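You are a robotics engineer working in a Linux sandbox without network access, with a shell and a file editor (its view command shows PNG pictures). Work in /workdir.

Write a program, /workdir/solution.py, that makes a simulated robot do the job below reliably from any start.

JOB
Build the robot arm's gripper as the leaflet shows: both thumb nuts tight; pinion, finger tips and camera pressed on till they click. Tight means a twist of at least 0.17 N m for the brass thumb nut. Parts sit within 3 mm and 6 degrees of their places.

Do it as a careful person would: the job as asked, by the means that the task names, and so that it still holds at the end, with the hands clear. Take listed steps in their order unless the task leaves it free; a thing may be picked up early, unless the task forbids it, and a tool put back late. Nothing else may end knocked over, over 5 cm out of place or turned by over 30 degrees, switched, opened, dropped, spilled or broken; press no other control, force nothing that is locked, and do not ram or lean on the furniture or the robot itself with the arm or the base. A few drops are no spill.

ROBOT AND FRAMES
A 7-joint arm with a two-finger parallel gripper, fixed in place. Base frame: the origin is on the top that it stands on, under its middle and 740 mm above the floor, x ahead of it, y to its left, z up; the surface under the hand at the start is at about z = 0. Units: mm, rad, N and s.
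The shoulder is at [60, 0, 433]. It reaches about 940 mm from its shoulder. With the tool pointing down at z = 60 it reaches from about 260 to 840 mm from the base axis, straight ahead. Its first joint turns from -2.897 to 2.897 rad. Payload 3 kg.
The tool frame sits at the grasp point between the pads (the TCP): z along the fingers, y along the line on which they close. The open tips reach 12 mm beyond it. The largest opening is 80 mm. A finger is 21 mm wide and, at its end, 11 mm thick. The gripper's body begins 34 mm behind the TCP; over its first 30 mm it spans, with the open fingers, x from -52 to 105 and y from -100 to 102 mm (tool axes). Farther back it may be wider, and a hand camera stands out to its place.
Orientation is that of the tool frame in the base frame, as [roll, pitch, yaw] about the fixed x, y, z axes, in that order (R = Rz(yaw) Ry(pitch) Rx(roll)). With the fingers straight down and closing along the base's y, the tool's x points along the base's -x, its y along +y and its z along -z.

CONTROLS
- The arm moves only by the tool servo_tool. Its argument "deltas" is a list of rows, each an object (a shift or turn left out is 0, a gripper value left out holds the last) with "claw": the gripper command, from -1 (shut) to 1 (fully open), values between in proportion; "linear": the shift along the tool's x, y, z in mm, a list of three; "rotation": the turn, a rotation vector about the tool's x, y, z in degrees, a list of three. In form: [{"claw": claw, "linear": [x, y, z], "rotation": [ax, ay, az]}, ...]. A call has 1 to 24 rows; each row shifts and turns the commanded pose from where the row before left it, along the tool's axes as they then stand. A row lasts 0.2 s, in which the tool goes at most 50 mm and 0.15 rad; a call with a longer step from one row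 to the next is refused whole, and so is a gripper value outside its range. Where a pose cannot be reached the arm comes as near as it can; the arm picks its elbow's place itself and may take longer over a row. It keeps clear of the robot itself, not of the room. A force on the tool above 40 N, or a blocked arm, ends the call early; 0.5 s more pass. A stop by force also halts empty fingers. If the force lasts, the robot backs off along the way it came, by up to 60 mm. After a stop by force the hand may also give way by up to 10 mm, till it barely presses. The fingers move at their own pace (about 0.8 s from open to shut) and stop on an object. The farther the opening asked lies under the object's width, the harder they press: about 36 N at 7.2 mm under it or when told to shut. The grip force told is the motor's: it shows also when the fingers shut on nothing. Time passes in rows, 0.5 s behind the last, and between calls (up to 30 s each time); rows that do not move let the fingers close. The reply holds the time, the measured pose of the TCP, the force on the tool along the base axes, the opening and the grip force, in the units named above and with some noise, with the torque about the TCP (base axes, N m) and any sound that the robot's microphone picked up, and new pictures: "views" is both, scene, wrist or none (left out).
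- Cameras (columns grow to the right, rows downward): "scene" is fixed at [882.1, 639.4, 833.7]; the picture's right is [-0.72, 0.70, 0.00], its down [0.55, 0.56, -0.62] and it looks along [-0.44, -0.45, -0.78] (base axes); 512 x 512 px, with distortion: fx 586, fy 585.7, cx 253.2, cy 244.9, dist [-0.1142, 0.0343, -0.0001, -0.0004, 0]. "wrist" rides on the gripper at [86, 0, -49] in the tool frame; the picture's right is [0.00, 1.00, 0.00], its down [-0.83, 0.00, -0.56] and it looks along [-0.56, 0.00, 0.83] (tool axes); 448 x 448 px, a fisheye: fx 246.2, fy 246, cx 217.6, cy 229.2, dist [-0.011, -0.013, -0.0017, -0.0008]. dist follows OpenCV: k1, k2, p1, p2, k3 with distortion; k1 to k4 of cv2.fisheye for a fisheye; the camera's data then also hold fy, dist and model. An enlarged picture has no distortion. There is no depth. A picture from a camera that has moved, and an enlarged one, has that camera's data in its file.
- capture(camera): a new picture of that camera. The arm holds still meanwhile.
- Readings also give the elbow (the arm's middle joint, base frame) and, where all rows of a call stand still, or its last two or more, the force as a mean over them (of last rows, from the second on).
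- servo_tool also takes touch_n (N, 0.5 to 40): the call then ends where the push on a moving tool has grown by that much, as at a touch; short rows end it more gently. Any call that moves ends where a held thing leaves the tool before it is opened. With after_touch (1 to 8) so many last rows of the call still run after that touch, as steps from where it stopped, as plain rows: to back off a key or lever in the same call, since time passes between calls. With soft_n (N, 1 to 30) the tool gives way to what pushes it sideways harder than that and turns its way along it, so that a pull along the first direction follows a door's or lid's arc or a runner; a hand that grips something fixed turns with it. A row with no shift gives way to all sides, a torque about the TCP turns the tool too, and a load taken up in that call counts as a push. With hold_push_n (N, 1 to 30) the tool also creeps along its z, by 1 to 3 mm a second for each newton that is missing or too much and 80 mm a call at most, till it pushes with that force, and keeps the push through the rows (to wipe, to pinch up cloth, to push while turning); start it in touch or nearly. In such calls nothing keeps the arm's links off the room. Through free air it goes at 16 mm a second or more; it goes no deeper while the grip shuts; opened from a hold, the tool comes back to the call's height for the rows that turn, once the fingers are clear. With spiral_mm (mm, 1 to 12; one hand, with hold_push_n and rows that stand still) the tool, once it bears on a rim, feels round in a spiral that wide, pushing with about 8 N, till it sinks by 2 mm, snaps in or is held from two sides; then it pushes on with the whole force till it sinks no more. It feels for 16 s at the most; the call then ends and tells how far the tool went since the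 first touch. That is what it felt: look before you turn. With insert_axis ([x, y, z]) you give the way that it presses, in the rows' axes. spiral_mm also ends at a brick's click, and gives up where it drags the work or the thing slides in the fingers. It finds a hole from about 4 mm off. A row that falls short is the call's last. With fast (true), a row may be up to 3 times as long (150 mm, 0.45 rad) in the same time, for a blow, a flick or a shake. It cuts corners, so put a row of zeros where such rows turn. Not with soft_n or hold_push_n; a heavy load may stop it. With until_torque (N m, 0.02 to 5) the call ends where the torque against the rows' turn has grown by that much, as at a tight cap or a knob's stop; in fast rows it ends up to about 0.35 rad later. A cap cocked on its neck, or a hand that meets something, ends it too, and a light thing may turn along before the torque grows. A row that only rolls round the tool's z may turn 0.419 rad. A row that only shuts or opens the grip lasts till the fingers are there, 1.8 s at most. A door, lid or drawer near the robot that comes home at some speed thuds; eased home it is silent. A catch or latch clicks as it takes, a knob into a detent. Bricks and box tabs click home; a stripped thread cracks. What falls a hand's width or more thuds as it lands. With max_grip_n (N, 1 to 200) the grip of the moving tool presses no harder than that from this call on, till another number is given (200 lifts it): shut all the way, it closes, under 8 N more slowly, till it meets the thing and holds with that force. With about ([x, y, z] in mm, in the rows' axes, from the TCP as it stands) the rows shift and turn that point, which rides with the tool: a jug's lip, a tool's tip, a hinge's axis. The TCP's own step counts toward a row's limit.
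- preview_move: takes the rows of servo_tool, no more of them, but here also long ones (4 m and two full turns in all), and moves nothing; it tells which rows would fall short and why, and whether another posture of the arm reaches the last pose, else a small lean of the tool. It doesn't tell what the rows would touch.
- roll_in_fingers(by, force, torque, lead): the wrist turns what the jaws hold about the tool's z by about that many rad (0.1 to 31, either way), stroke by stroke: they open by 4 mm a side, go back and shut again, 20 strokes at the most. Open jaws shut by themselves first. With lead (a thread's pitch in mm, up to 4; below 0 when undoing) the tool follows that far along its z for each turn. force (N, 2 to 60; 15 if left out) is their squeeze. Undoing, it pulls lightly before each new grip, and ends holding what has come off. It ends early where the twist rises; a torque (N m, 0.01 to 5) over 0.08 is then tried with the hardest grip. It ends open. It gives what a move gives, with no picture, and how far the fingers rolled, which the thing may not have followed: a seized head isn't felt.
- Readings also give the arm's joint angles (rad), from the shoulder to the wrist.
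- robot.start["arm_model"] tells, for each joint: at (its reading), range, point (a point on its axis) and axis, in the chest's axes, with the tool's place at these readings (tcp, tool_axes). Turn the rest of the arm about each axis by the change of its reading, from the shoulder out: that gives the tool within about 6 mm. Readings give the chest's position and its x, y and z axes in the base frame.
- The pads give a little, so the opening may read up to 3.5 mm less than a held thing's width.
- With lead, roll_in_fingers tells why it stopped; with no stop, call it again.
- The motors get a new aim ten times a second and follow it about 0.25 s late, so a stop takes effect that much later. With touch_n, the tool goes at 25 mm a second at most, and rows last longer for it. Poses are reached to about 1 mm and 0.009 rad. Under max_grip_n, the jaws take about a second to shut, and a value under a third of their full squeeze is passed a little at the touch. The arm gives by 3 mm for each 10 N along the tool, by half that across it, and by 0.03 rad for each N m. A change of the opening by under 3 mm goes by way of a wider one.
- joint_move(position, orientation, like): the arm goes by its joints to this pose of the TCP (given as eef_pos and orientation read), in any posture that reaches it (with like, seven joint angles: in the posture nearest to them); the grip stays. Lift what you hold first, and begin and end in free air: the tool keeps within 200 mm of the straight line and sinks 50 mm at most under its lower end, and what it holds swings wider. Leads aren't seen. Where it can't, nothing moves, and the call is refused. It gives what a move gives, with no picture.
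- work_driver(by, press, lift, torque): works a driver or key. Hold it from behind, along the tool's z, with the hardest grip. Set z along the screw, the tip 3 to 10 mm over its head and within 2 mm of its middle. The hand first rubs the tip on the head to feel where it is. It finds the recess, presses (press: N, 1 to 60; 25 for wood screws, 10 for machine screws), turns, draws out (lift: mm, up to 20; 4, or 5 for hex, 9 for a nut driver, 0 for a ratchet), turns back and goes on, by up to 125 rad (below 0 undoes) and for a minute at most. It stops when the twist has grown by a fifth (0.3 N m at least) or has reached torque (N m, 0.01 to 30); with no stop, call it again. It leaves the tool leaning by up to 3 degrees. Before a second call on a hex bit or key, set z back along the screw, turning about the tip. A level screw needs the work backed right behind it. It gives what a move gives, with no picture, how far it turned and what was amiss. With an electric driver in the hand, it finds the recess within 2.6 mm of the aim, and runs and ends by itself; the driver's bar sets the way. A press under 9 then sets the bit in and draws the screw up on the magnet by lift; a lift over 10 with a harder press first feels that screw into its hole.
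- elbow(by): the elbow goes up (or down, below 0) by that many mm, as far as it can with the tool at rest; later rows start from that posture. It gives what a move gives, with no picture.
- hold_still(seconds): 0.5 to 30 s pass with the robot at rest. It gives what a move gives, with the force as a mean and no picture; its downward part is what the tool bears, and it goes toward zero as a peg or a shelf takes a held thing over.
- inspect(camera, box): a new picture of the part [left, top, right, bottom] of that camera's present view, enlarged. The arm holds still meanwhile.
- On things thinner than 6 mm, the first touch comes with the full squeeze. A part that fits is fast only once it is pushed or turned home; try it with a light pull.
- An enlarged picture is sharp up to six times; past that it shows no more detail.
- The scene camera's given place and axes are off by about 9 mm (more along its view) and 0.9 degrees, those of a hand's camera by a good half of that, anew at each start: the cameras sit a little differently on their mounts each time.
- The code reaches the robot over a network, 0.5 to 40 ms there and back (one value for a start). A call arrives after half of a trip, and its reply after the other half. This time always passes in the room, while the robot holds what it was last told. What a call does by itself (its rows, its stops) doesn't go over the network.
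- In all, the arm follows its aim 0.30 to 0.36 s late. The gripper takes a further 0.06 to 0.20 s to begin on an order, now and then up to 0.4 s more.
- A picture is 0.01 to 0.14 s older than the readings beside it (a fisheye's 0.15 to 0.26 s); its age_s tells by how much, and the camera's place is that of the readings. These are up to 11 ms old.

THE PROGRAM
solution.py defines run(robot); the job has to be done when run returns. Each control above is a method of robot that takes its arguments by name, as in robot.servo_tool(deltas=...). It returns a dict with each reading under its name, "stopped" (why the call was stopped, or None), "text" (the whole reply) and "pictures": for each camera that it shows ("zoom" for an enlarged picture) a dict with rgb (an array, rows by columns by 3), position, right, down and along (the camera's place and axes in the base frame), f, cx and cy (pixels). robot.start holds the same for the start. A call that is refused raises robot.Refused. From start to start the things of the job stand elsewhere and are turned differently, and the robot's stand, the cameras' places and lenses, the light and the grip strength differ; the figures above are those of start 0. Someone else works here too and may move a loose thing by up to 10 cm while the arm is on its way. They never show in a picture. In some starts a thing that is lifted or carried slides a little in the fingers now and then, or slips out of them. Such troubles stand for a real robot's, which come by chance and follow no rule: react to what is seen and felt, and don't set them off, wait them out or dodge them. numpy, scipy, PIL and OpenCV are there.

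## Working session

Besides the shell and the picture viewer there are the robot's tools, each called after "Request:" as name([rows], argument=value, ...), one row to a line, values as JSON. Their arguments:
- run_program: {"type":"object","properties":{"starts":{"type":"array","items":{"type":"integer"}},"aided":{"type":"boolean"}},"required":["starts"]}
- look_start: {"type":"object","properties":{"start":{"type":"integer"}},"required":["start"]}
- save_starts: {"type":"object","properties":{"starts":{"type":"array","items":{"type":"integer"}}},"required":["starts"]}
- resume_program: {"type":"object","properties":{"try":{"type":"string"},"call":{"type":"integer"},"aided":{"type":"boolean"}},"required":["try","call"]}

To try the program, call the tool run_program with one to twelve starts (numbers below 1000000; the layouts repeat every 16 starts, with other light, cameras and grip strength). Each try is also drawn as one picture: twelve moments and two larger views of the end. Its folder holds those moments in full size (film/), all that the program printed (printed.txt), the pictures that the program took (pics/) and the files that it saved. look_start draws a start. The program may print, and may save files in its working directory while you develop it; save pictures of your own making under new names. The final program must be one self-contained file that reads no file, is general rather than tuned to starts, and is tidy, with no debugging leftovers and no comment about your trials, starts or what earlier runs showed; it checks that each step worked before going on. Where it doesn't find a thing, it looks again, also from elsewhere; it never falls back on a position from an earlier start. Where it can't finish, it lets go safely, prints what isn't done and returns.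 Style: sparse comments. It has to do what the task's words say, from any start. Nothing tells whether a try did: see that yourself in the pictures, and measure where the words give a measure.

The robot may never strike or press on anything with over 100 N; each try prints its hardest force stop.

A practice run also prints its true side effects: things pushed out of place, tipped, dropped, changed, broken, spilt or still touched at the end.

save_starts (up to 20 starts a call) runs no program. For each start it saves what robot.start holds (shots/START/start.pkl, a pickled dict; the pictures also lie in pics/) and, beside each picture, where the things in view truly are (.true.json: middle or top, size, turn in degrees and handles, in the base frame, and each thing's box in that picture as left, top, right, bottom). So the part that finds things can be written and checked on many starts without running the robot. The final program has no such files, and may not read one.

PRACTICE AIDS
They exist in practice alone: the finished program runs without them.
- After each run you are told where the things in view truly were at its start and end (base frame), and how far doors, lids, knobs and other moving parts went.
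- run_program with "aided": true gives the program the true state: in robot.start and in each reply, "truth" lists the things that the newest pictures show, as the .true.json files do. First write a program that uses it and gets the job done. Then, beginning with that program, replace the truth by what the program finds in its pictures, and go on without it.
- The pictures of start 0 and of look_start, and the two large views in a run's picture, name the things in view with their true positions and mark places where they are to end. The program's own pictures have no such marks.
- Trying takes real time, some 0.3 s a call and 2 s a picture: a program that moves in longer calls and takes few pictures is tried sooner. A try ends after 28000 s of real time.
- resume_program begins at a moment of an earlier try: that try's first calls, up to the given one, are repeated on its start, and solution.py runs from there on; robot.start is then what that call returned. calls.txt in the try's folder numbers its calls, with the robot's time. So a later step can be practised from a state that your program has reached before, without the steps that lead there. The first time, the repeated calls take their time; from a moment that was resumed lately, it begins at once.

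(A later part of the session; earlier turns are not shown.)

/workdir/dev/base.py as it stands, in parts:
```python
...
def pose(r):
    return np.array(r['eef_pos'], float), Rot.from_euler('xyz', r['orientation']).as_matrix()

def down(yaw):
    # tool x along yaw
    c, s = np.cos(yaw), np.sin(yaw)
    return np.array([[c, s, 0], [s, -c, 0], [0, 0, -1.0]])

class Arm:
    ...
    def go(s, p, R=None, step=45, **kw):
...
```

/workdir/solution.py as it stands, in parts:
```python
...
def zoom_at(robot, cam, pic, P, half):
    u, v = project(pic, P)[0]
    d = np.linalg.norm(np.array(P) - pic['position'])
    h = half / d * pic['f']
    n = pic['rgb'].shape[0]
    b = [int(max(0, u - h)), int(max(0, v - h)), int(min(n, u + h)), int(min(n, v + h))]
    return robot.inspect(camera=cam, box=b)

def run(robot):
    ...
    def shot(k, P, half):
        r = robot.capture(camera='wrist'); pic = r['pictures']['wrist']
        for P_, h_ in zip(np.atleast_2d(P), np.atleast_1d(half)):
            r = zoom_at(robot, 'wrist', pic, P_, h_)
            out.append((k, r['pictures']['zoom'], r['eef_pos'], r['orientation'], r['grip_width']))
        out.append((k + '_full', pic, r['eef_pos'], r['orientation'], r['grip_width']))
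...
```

View /workdir/tmp/a.png

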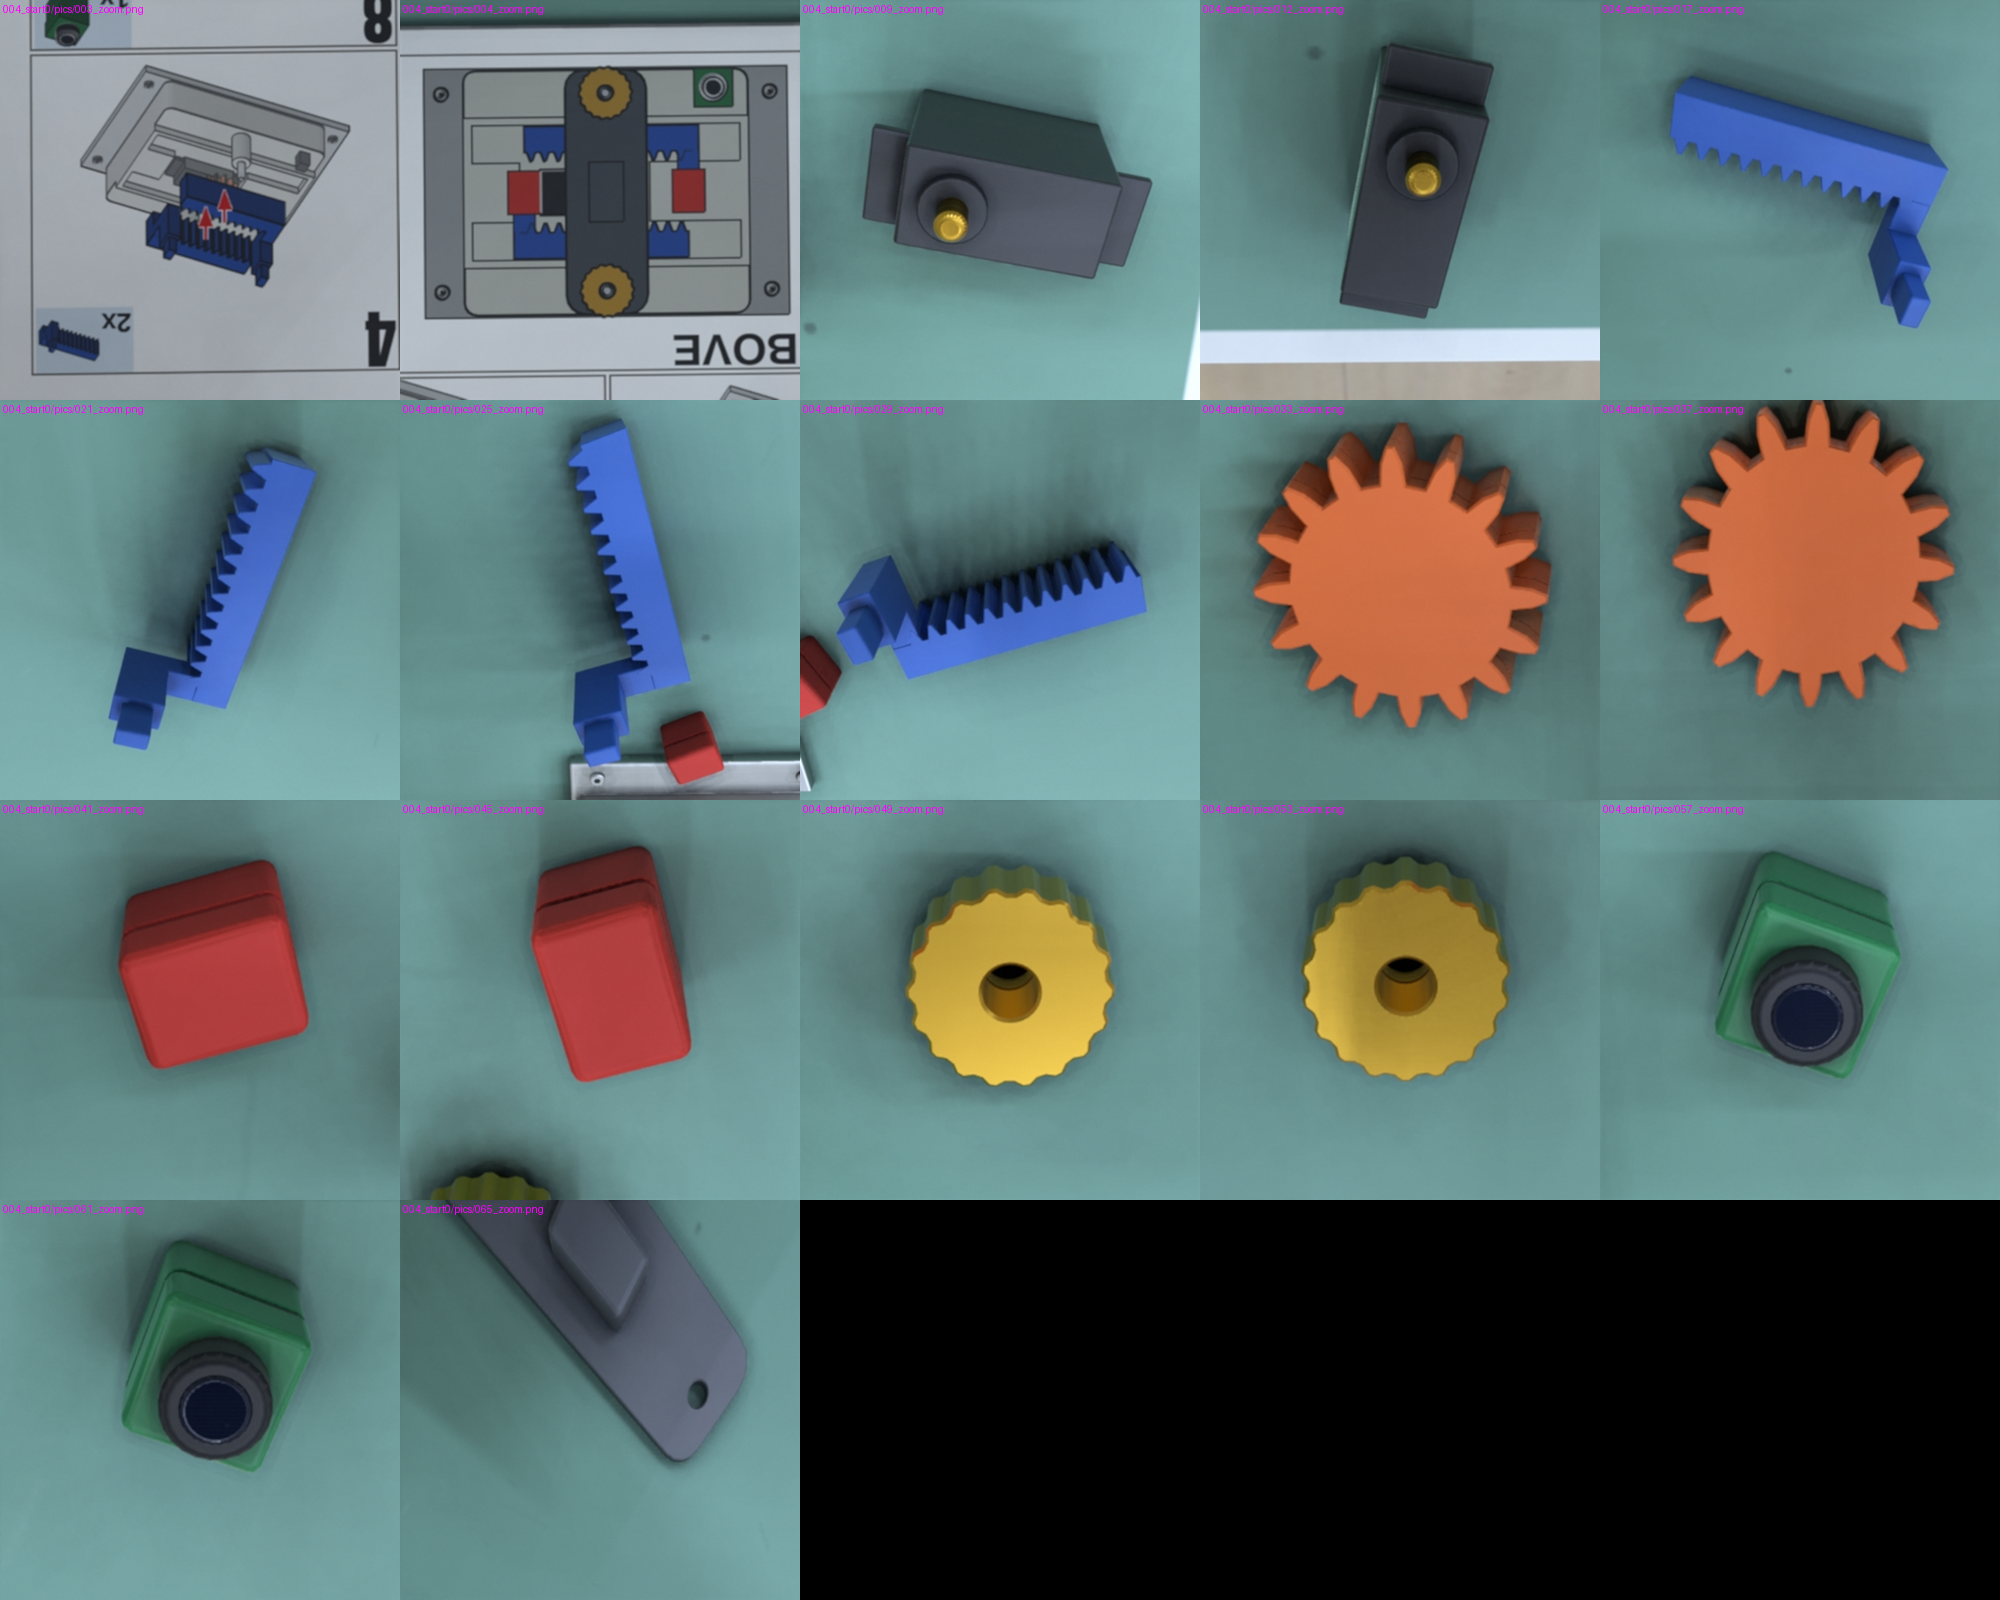

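```bash
cd /workdir; python3 - <<'EOF'
s=open('solution.py').read()
s=s.replace("r = robot.capture(camera='wrist'); pic = r['pictures']['wrist']","r = robot.hold_still(seconds=0.5); c = robot.capture(camera='wrist'); pic = c['pictures']['wrist']; print(list(c.keys()) if not out else '')")
s=s.replace("r = zoom_at(robot, 'wrist', pic, P_, h_)\n            out.append((k, r['pictures']['zoom']","z = zoom_at(robot, 'wrist', pic, P_, h_)\n            out.append((k, z['pictures']['zoom']")
open('solution.py','w').write(s)
EOF
```

```text
(no output)
```

Request:
run_program(starts=[0], aided=true)

```text
start 0: the program ran to its end; ended at 111 s after 119 calls; force stops 0; side effects: none; picture: runs/007_start0/film.png
truly, at the start (base frame, mm): black gripper servo middle [559.0, 328.0, 23.0], turned 78.0 degrees; blue toothed jaw middle [782.0, 256.0, 29.0], turned 73.0 degrees; blue toothed jaw middle [328.0, 145.0, 29.0], turned 17.0 degrees; grey bridge plate middle [145.0, 198.0, 8.0], turned -3.0 degrees; orange pinion middle [502.0, 74.0, 6.0], turned -92.0 degrees; red finger tip middle [355.0, 291.0, 12.0], turned -165.0 degrees; red finger tip middle [402.0, 183.0, 12.0], turned 26.0 degrees; brass thumb nut middle [579.0, 264.0, 7.0], turned -120.0 degrees; brass thumb nut middle [372.0, 337.0, 7.0], turned 147.0 degrees; green camera middle [438.0, 314.0, 14.0], turned -22.0 degrees; leaflet middle [388.0, -107.0, 133.0], turned 180.0 degrees
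truly, at the end (base frame, mm): black gripper servo middle [559.0, 328.0, 23.0], turned 78.0 degrees; blue toothed jaw middle [782.0, 256.0, 29.0], turned 73.0 degrees; blue toothed jaw middle [328.0, 145.0, 29.0], turned 17.0 degrees; grey bridge plate middle [145.0, 198.0, 8.0], turned -3.0 degrees; orange pinion middle [502.0, 74.0, 6.0], turned -92.0 degrees; red finger tip middle [355.0, 291.0, 12.0], turned -165.0 degrees; red finger tip middle [402.0, 183.0, 12.0], turned 26.0 degrees; brass thumb nut middle [579.0, 264.0, 7.0], turned -120.0 degrees; brass thumb nut middle [372.0, 337.0, 7.0], turned 147.0 degrees; green camera middle [438.0, 314.0, 14.0], turned -22.0 degrees; leaflet middle [388.0, -107.0, 133.0], turned 180.0 degrees
go [516.3 166.5 170. ] [515.9, 167.2, 169.9] [3.14, 0.003, 1.886] None
['stopped', 'text', 'taken', 'truth', 'pictures']
go [537. 195. 170.] [537.5, 194.7, 169.5] [-3.138, 0.0, -3.141] None

go [507. 225. 170.] [506.9, 225.3, 168.8] [-3.14, -0.003, -1.572] None

go [477. 195. 170.] [476.0, 194.5, 170.2] [3.14, 0.0, 0.001] None

go [538.8 163.2 130. ] [539.0, 164.1, 128.4] [3.138, 0.002, -0.785] None

go [475.2 163.2 130. ] [474.2, 163.7, 129.7] [3.14, 0.005, -2.354] None

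go [475.2 226.8 130. ] [474.5, 227.4, 129.9] [3.141, 0.0, 2.353] None

go [650. 250. 200.] [650.8, 249.8, 200.4] [-3.138, -0.005, 3.141] None
go [744.  268.4 110. ] [744.6, 270.6, 109.8] [-3.14, 0.0, 2.831] None

go [746.4 237.8 110. ] [747.0, 238.2, 110.4] [-3.14, 0.004, -2.667] None

go [769.6 218.  110. ] [769.1, 218.8, 110.2] [3.142, 0.0, -1.883] None

go [820.  243.6 110. ] [819.0, 243.4, 110.2] [-3.14, 0.002, -0.318] None

go [820.  243.6 150. ] [820.9, 243.8, 149.1] [-3.141, 0.002, -0.318] None
go [521.  340.4 110. ] [521.5, 341.6, 110.8] [3.138, 0.003, 2.826] None

go [523.4 309.8 110. ] [523.5, 310.6, 111.4] [-3.14, 0.004, -2.671] None

go [546.6 290.  110. ] [546.4, 289.8, 111.0] [-3.138, 0.002, -1.887] None

go [597.  315.6 110. ] [597.2, 316.5, 111.0] [3.136, -0.002, -0.316] None

go [450. 300. 200.] [450.0, 301.0, 201.3] [-3.14, -0.001, -3.141] None
go [330. 250. 260.] [329.8, 250.0, 260.1] [3.138, 0.005, -2.511] None

go [230. 300. 200.] [230.5, 300.2, 200.8] [-3.141, 0.0, -0.946] None

go [230. 300. 200.] [230.9, 300.4, 200.7] [-3.14, 0.0, 0.628] None

go [400. 300. 260.] [319.9, 300.3, 232.0] [3.138, 0.0, 2.276] None
```

```bash
cd /workdir; P=$(ls -d runs/* | tail -1); echo $P; head -3 $P/printed.txt; python3 - <<EOF
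import pickle
from PIL import Image, ImageDraw
V=pickle.load(open('$P/views.pkl','rb'))
Z=[(i,v) for i,v in enumerate(V) if not v[0].endswith('full')]
W=Image.new('RGB',(250*7,250*5))
for j,(i,v) in enumerate(Z):
    im=Image.fromarray(v[1]['rgb']).resize((250,250)); ImageDraw.Draw(im).text((3,3),f'{i} {v[0]}',fill=(255,0,255)); W.paste(im,(250*(j%7),250*(j//7)))
W.save('tmp/b.png')
EOF
```

```text
runs/007_start0
go [516.3 166.5 170. ] [515.9, 167.2, 169.9] [3.14, 0.003, 1.886] None
['stopped', 'text', 'taken', 'truth', 'pictures']
go [537. 195. 170.] [537.5, 194.7, 169.5] [-3.138, 0.0, -3.141] None
```

View /workdir/tmp/b.png

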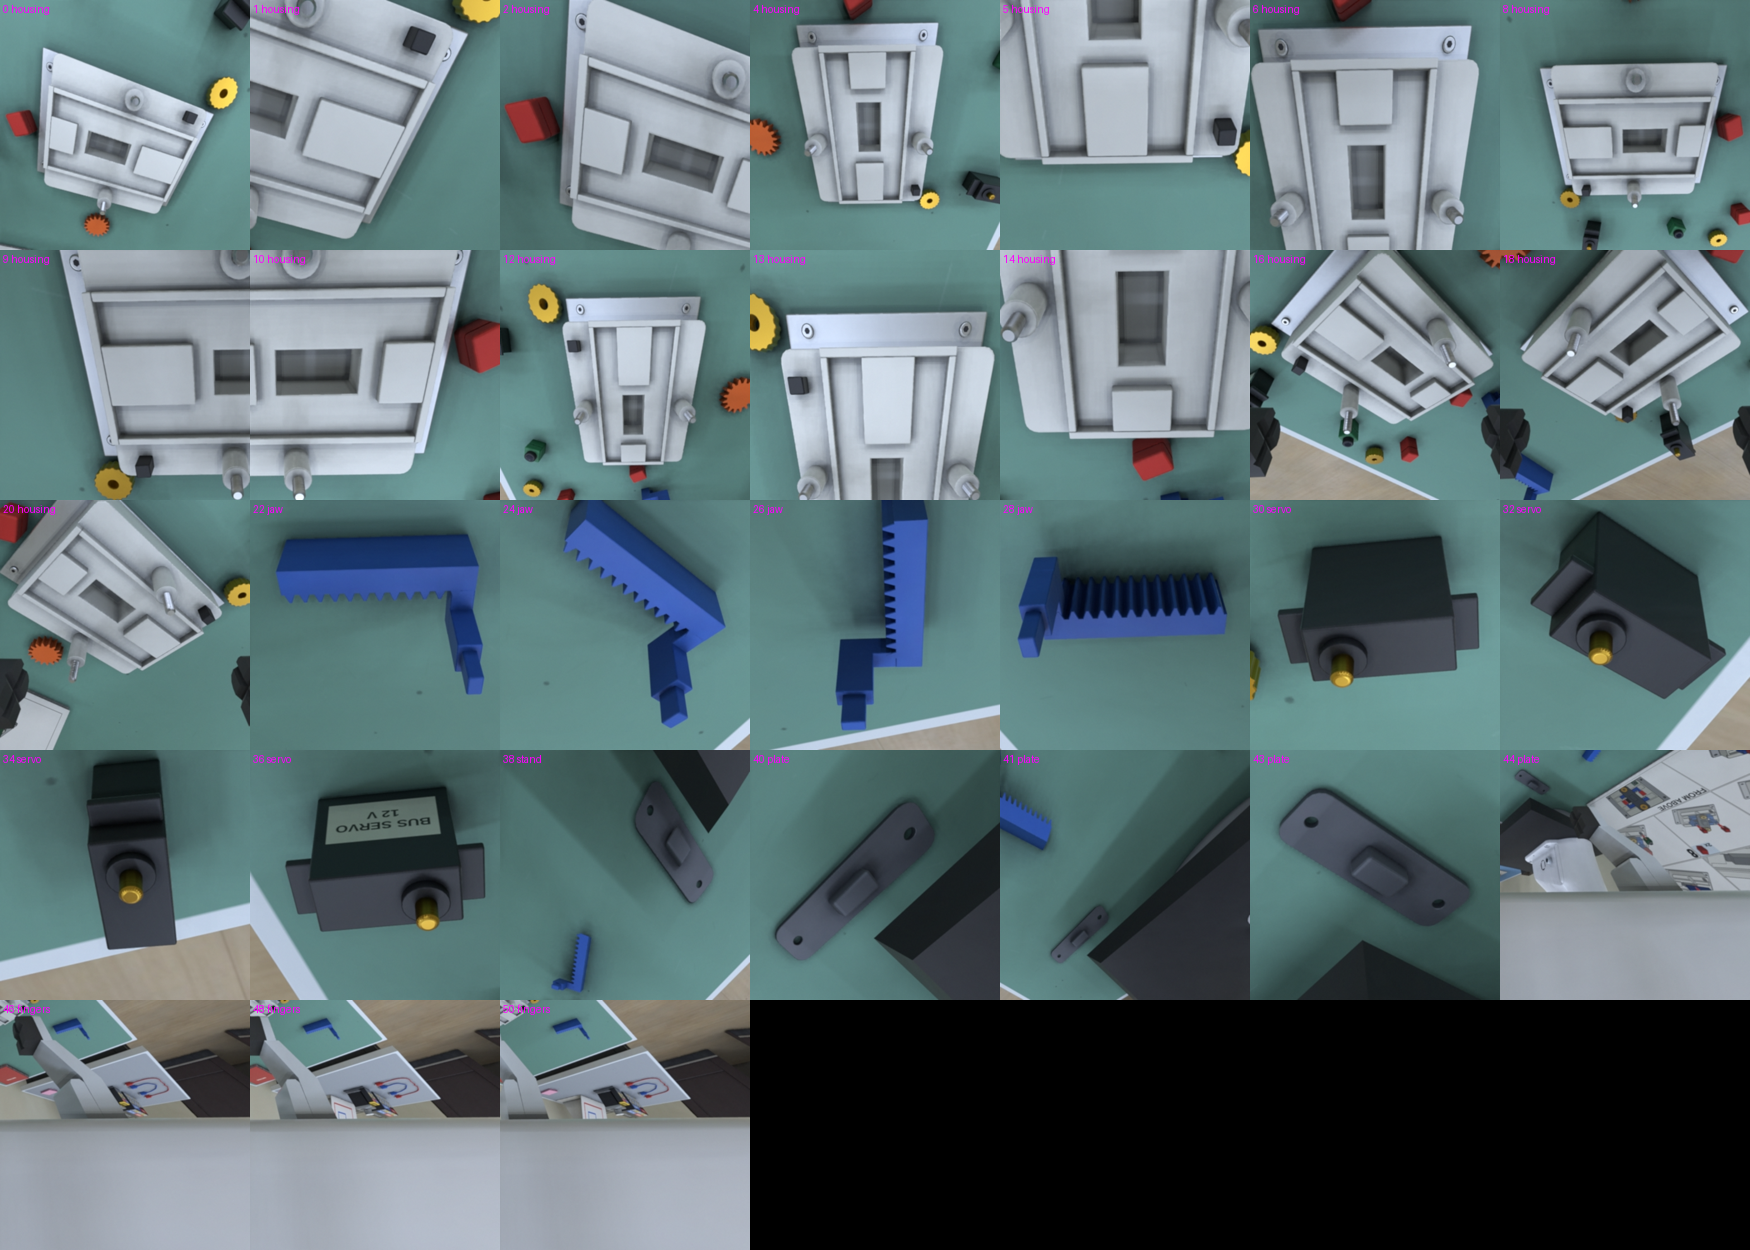

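```bash
cd /workdir; cp runs/007_start0/views.pkl dev/views7.pkl; cp runs/004_start0/views.pkl dev/views4.pkl; cat > dev/show.py <<'EOF'
import pickle,sys,cv2,numpy as np
def grid(im,k=2):
    im=cv2.resize(im,None,fx=k,fy=k,interpolation=cv2.INTER_CUBIC)
    for t in range(0,448,50):
        cv2.putText(im,str(t),(t*k,12),0,0.4,(255,0,255)); cv2.putText(im,str(t),(0,t*k+4),0,0.4,(255,0,255))
        for u in range(0,448,50): cv2.circle(im,(t*k,u*k),1,(255,0,255),-1)
    return im
if __name__=='__main__':
    V=pickle.load(open(sys.argv[1],'rb'))
    ims=[grid(V[int(i)][1]['rgb']) for i in sys.argv[2:]]
    cv2.imwrite('tmp/a.png',np.hstack(ims)[:,:,::-1])
EOF
python3 dev/show.py dev/views7.pkl 4 12
```

```text
(no output)
```

View /workdir/tmp/a.png

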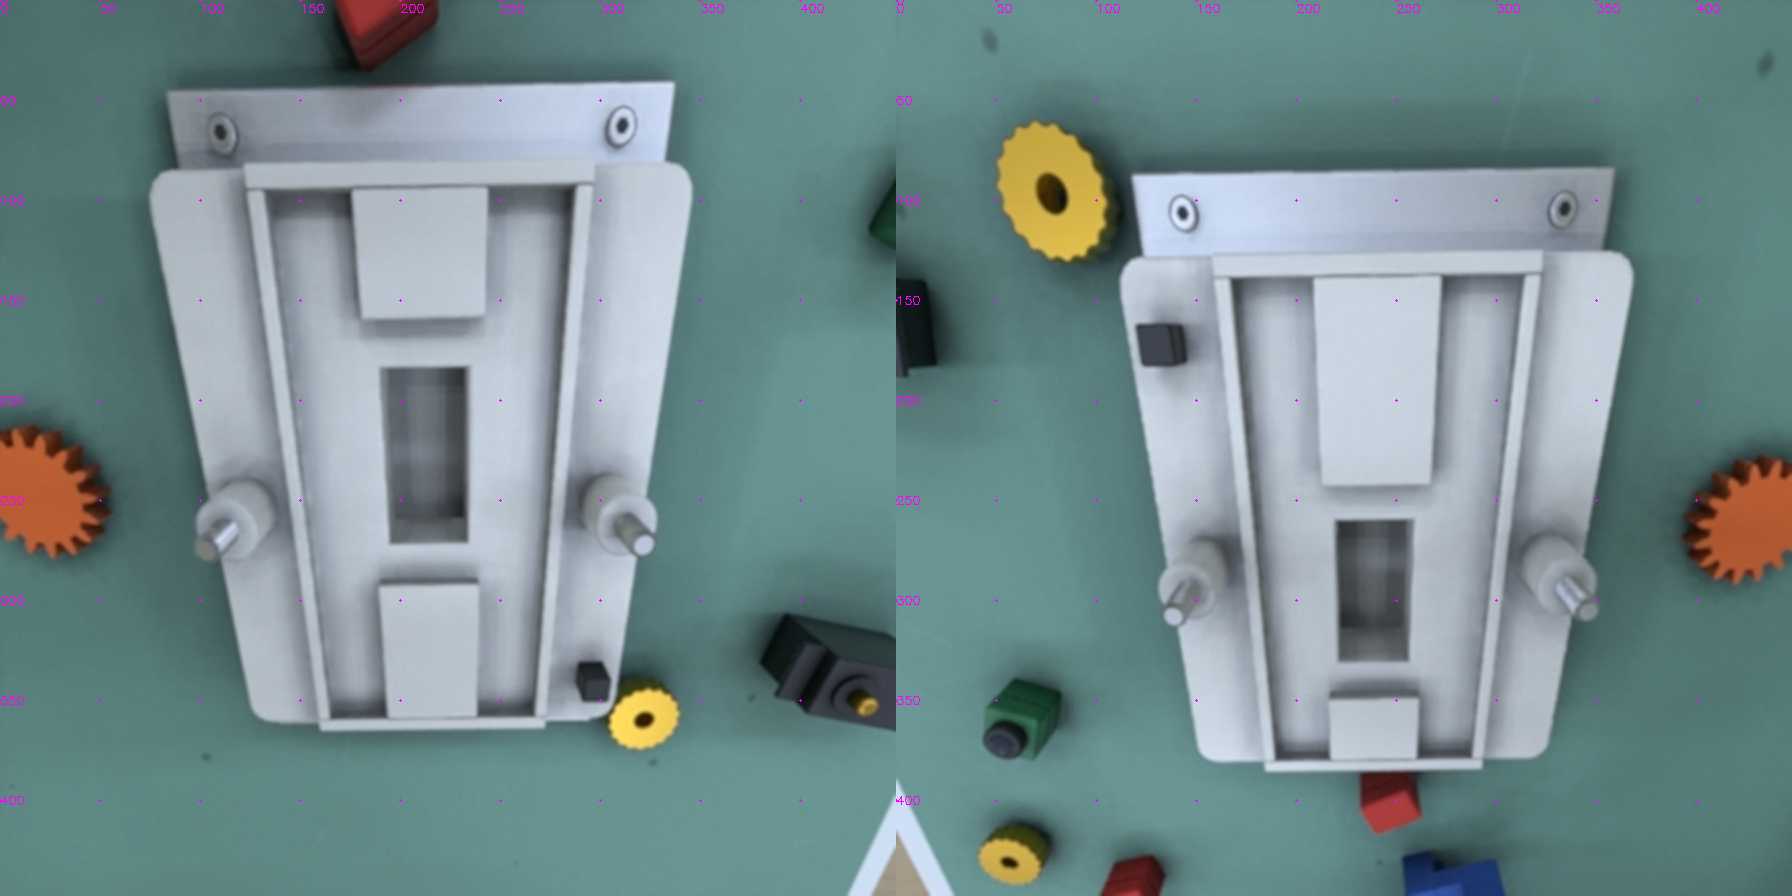

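```bash
cd /workdir; python3 dev/show.py dev/views7.pkl 8 18
```

```text
(no output)
```

View /workdir/tmp/a.png

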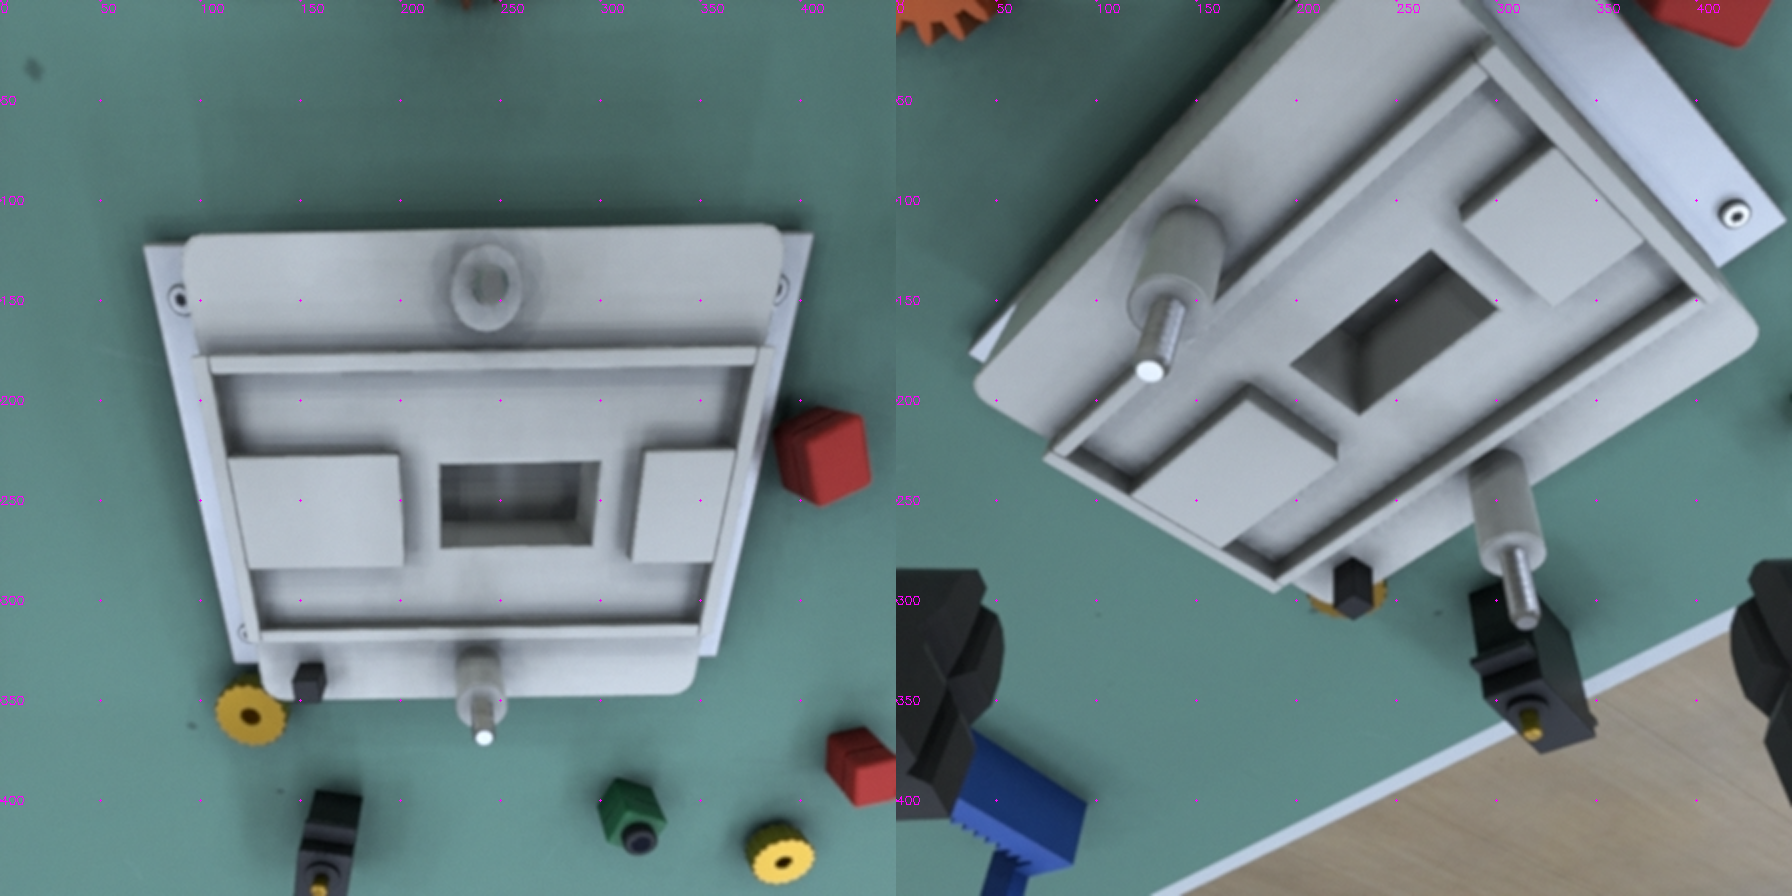

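```bash
cd /workdir; cat > dev/ba0.py <<'EOF'
import pickle,numpy as np
from scipy.optimize import least_squares
from scipy.spatial.transform import Rotation as Rot
V=pickle.load(open('dev/views7.pkl','rb'))
obs={4:dict(pmm=(380,367),pmp=(470,366),ppm=(389,544),ppp=(468,543),sm=(362,318),sp=(485,315),lm=(380,586),lp=(479,584),rmm=(245,166),rmp=(594,160),rpm=(320,730),rpp=(545,727),stm=(206,547),stp=(644,544),peg=(595,689),bmm=(167,92),bmp=(675,82),nut=(644,719)),
12:dict(ppp=(1335,521),ppm=(1414,519),pmp=(1338,661),pmm=(1409,660),sp=(1329,698),sm=(1418,697),lp=(1323,485),lm=(1431,483),rpp=(1213,256),rpm=(1542,251),rmp=(1265,771),rmm=(1482,768),stp=(1173,614),stm=(1588,609),peg=(1154,345),bpp=(1132,175),bpm=(1614,168),nut=(1052,194)),
8:dict(ppm=(440,464),pmm=(601,461),ppp=(441,548),pmp=(593,545),sm=(644,452),sp=(632,562),lm=(399,455),lp=(403,566),rpm=(192,357),rmm=(774,347),rpp=(247,642),rmp=(711,636),stp=(484,737),stm=(490,287),peg=(308,690),bpm=(144,246),bmm=(813,233),bpp=(233,662),bmp=(717,656),nut=(251,716)),
18:dict(ppm=(1291,364),pmm=(1432,250),ppp=(1359,414),pmp=(1498,309),sm=(1465,219),sp=(1553,305),lm=(1250,399),lp=(1337,459),rpm=(1043,459),rpp=(1274,593),stm=(1149,371),stp=(1526,620),peg=(1353,604),bmp=(1786,220),bpm=(969,353))}
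names=sorted({k for o in obs.values() for k in o})
def proj(pic,c,P):
    Rc=np.array([pic['right'],pic['down'],pic['along']])
    q=Rot.from_rotvec(c[3:6]).as_matrix()@(Rc@(P-pic['position'])-c[:3])
    return q[:2]/q[2]*pic['f']+[pic['cx'],pic['cy']]
def res(x):
    c=x[:6];P=dict(zip(names,x[6:].reshape(-1,3)));r=[]
    for i,o in obs.items():
        for k,(u,v) in o.items():
            r+=list(proj(V[i][1],c,P[k])-[((u%896)+.5)/2-.5,(v+.5)/2-.5])
    r.append((P['nut'][2]-14)*3)
    return np.array(r)
s=least_squares(res,np.r_[np.zeros(6),np.tile([507,195,30.],len(names))])
print(s.x[:6],np.std(s.fun))
P=dict(zip(names,s.x[6:].reshape(-1,3)))
o=(P['stm']+P['stp'])/2; d=P['rpp']+P['rpm']-P['rmp']-P['rmm']; a=np.arctan2(d[1],d[0]); print(o,np.degrees(a),P['nut'])
for k in names: print(k,(Rot.from_euler('z',-a).apply(P[k]-[o[0],o[1],0])).round(1))
for i in (0,4,8,12,16,22,30,40):
    p,R=np.array(V[i][2]),Rot.from_euler('xyz',V[i][3]).as_matrix(); pic=V[i][1]
    print(R.T@(pic['position']-p), R.T@pic['along'], R.T@pic['right'],pic['f'],pic['cx'],pic['cy'])
EOF
python3 dev/ba0.py
```

```text
[-1.34218420e+00  4.97235192e+00  9.48881441e+00 -6.61845495e-03
  4.12974415e-04 -7.89932524e-03] 0.46574978549673157
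[500.12370956 189.42805456  75.09972094] 0.13856415370211841 [578.6570108  264.17452066  14.00116713]
bmm [-83.5 -57.5   6.5]
bmp [-83.7  57.2   6.7]
bpm [ 83.1 -57.2   6.9]
bpp [82.6 56.3  9.2]
lm [ 19.9 -13.5  40.6]
lp [20.  13.3 40.1]
nut [78.7 74.6 14. ]
peg [49.7 47.9 45.5]
pmm [-30.6 -10.5  35.2]
pmp [-30.6  10.4  34.7]
ppm [ 10.1 -10.6  35.1]
ppp [10.1 10.4 35.1]
rmm [-65.5 -34.7  40.9]
rmp [-65.5  34.4  41.7]
rpm [ 65.3 -34.7  40.9]
rpp [65.2 34.4 41.2]
sm [-40.5 -13.3  39.2]
sp [-40.5  13.6  40.1]
stm [  0.1 -45.9  75.2]
stp [-0.1 45.9 75. ]
[ 85.19256378   0.11918125 -48.17035263] [-0.56200152 -0.00104242  0.82712505] [6.02331904e-04 1.00005475e+00 1.69153780e-03] 325.3 224.1 379.8
[ 86.19836591  -0.78356426 -48.39749727] [-0.56151003  0.00119022  0.82750106] [ 6.92664577e-04  1.00000685e+00 -9.92676886e-04] 324.8 220.3 377.9
[ 86.64560737  -0.15410748 -48.34009697] [-5.62788790e-01  2.11542667e-04  8.26616067e-01] [-0.0011975   1.00000833 -0.00119626] 326.1 225.3 375.7
[ 86.20342746   0.87703959 -48.37116801] [-5.62647673e-01  8.33091395e-05  8.26728129e-01] [-2.03399598e-04  1.00000144e+00 -1.06941528e-04] 325.2 229.0 381.4
[ 86.73608943   0.38166733 -48.27250894] [-5.62699333e-01  4.14059607e-04  8.26733874e-01] [-5.68464631e-04  1.00000129e+00 -8.06226564e-04] 409.9 225.3 141.2
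[ 85.66646116  -0.77146385 -48.15768137] [-5.61240283e-01 -7.92601822e-04  8.27687119e-01] [-1.01599839e-03  1.00004865e+00  2.95729096e-04] 723.8 231.0 78.7
[ 85.42173185  -0.65772785 -48.37204897] [-0.56175067  0.00095428  0.82732772] [ 9.88446151e-04  1.00006017e+00 -5.09232994e-04] 1090.0 234.1 54.7
[ 86.41855275   0.155061   -48.30010038] [-0.56320554  0.00118391  0.82639944] [ 6.84225024e-04  1.00002184e+00 -7.92666639e-04] 545.7 -142.4 494.4
```

```bash
cd /workdir; cat dev/base.py > solution.py; cat >> solution.py <<'EOF'

def run(robot):
    a = Arm(robot)
    out = []
    def shot(k, P, half, cam='wrist'):
        r = robot.hold_still(seconds=0.5); c = robot.capture(camera=cam); pic = c['pictures'][cam]
        for P_, h_ in zip(np.atleast_2d(P), np.atleast_1d(half)):
            z = zoom_at(robot, cam, pic, P_, h_)
            out.append((k, z['pictures']['zoom'], r['eef_pos'], r['orientation'], r['grip_width']))
        out.append((k + '_full', pic, r['eef_pos'], r['orientation'], r['grip_width']))
    def pr(t, r): print(t, r['time'], r['eef_pos'], r['orientation'], r['contact_force'], r['moment'], r['joint angles'], r['grip_width'])
    r = a.go([600, 300, 150], down(np.pi)); pr('a', r)
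    for i in range(4):
        r = robot.hold_still(seconds=0.5); pr('h', r)
        p = robot.capture(camera='wrist')['pictures']['wrist']; print('    ', p['position'], p['right'], p['along'])
    print(r['text'])
    for T in ([600, 300, 150], [600, 300, 130], [600, 300, 110], [600.5, 300, 110], [600.5, 299.5, 110]):
        for i in range(3):
            p, R = pose(r)
            r = robot.servo_tool(deltas=[{'linear': (R.T @ (T - p)).tolist(), 'rotation': np.degrees(Rot.from_matrix(R.T @ down(np.pi)).as_rotvec()).tolist()}]); pr(str(T), r)
    a.p, a.R = pose(r)
    for c in (1, 0, -0.5, -1):
        r = robot.servo_tool(deltas=[{'claw': c}]); pr('claw', r)
        shot('fingers', [a.p], [45 if c > -0.4 else 25])
    robot.servo_tool(deltas=[{'claw': -0.4}])
    a.go([600, 330, 330], down(np.pi * 1.25)); shot('hand', [a.p + [0, 0, 50], a.p + [0, 0, 15]], [130, 45], 'scene')
    a.go([600, 330, 330], down(np.pi * 1.75)); shot('hand', [a.p + [0, 0, 50], a.p + [0, 0, 15]], [130, 45], 'scene')
    robot.servo_tool(deltas=[{'claw': 1}])
    for yaw in (2.1, 1.6, 1.1, 0.7):
        R = down(np.pi * yaw)
        a.go([400, 300, 130] + R[:, 0] * 60, R)
        shot('small', [[355, 291, 12], [438, 314, 14], [372, 337, 7]], [22, 22, 20])
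    pickle.dump(out, open('views.pkl', 'wb'))
    print(robot.preview_move(deltas=[{'linear': [0, 0, 100]}, {'linear': [-600, 0, 0]}]))
EOF
```

```text
(no output)
```

Request:
run_program(starts=[0], aided=true)

```text
start 0: the program ran to its end; ended at 53 s after 77 calls; force stops 0; side effects: none; picture: runs/008_start0/film.png
truly, at the start (base frame, mm): black gripper servo middle [559.0, 328.0, 23.0], turned 78.0 degrees; blue toothed jaw middle [782.0, 256.0, 29.0], turned 73.0 degrees; blue toothed jaw middle [328.0, 145.0, 29.0], turned 17.0 degrees; grey bridge plate middle [145.0, 198.0, 8.0], turned -3.0 degrees; orange pinion middle [502.0, 74.0, 6.0], turned -92.0 degrees; red finger tip middle [355.0, 291.0, 12.0], turned -165.0 degrees; red finger tip middle [402.0, 183.0, 12.0], turned 26.0 degrees; brass thumb nut middle [579.0, 264.0, 7.0], turned -120.0 degrees; brass thumb nut middle [372.0, 337.0, 7.0], turned 147.0 degrees; green camera middle [438.0, 314.0, 14.0], turned -22.0 degrees; leaflet middle [388.0, -107.0, 133.0], turned 180.0 degrees
truly, at the end (base frame, mm): black gripper servo middle [559.0, 328.0, 23.0], turned 78.0 degrees; blue toothed jaw middle [782.0, 256.0, 29.0], turned 73.0 degrees; blue toothed jaw middle [328.0, 145.0, 29.0], turned 17.0 degrees; grey bridge plate middle [145.0, 198.0, 8.0], turned -3.0 degrees; orange pinion middle [502.0, 74.0, 6.0], turned -92.0 degrees; red finger tip middle [355.0, 291.0, 12.0], turned -165.0 degrees; red finger tip middle [402.0, 183.0, 12.0], turned 26.0 degrees; brass thumb nut middle [579.0, 264.0, 7.0], turned -120.0 degrees; brass thumb nut middle [372.0, 337.0, 7.0], turned 147.0 degrees; green camera middle [438.0, 314.0, 14.0], turned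 -22.0 degrees
0.1, 299.5, 110.0] [-3.136, 0.0, 3.137] [0.0, -0.3, 0.0] [-0.01, 0.0, -0.01] [0.401, 0.735, 0.101, 1.904, -0.15, 0.513, 0.613] 80.1
claw 22.5 [600.8, 300.4, 110.0] [-3.136, 0.0, -3.138] [0.1, 0.2, 0.0] [0.02, 0.02, -0.03] [0.4, 0.737, 0.103, 1.901, -0.152, 0.515, 0.606] 40.2
claw 24.8 [600.8, 300.4, 110.0] [-3.136, 0.0, -3.138] [0.4, 0.4, 0.9] [0.01, -0.02, -0.01] [0.4, 0.737, 0.103, 1.901, -0.152, 0.515, 0.606] 20.0
claw 27.2 [600.8, 300.4, 109.9] [-3.136, 0.0, -3.138] [0.3, 1.0, 1.0] [0.0, 0.0, 0.0] [0.4, 0.737, 0.103, 1.901, -0.152, 0.515, 0.606] 0.0
go [600. 330. 330.] [601.3, 329.8, 329.9] [3.136, 0.005, -2.349] None
go [600. 330. 330.] [600.7, 329.3, 329.8] [-3.14, 0.003, -0.778] None
go [457.1 318.5 130. ] [458.9, 317.8, 130.2] [-3.14, -0.005, 0.321] None
go [418.5 242.9 130. ] [420.5, 242.0, 129.1] [3.142, 0.002, -1.257] None
go [342.9 281.5 130. ] [344.0, 279.8, 129.5] [3.138, 0.005, -2.824] None
go [364.7 348.5 130. ] [364.6, 349.0, 130.5] [3.141, 0.0, 2.204] None
{'stopped': None, 'text': 'every row is in reach', 'every row is in reach': '', 'truth': [{'name': 'black gripper servo', 'centre': [559.0, 328.0, 23.0], 'size': [54.0, 20.0, 46.0], 'yaw': 78.0, 'tilt': 0, 'foot_top_z': [0.0, 47.0]}, {'name': 'blue toothed jaw', 'centre': [782.0, 256.0, 29.0], 'size': [81.0, 39.0, 57.0], 'yaw': 73.0, 'tilt': 0, 'foot_top_z': [0.0, 57.0]}, {'name': 'blue toothed jaw', 'centre': [328.0, 145.0, 29.0], 'size': [81.0, 39.0, 57.0], 'yaw': 17.0, 'tilt': 0, 'foot_top_z': [0.0, 57.0]}, {'name': 'grey bridge plate', 'centre': [145.0, 198.0, 8.0], 'size': [38.0, 114.0, 16.0], 'yaw': -3.0, 'tilt': 0, 'foot_top_z': [0.0, 16.0]}, {'name': 'orange pinion', 'centre': [502.0, 74.0, 6.0], 'size': [36.0, 36.0, 11.0], 'yaw': -92.0, 'tilt': 0, 'foot_top_z': [0.0, 11.0]}, {'name':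 'red finger tip', 'centre': [355.0, 291.0, 12.0], 'size': [15.0, 20.0, 23.0], 'yaw': -165.0, 'tilt': 0, 'foot_top_z': [0.0, 23.0]}, {'name': 'red finger tip', 'centre': [402.0, 183.0, 12.0], 'size': [15.0, 20.0, 23.0], 'yaw': 26.0, 'tilt': 0, 'foot_top_z': [0.0, 23.0]}, {'name': 'brass thumb nut', 'centre': [579.0, 264.0, 7.0], 'size': [25.0, 25.0, 14.0], 'yaw': -120.0, 'tilt': 0, 'foot_top_z': [0.0, 14.0]}, {'name': 'brass thumb nut', 'centre': [372.0, 337.0, 7.0], 'size': [25.0, 25.0, 14.0], 'yaw': 147.0, 'tilt': 0, 'foot_top_z': [0.0, 14.0]}, {'name': 'green camera', 'centre': [438.0, 314.0, 14.0], 'size': [18.0, 18.0, 28.0], 'yaw': -22.0, 'tilt': 0, 'foot_top_z': [0.0, 28.0]}], 'pictures': {}}
```

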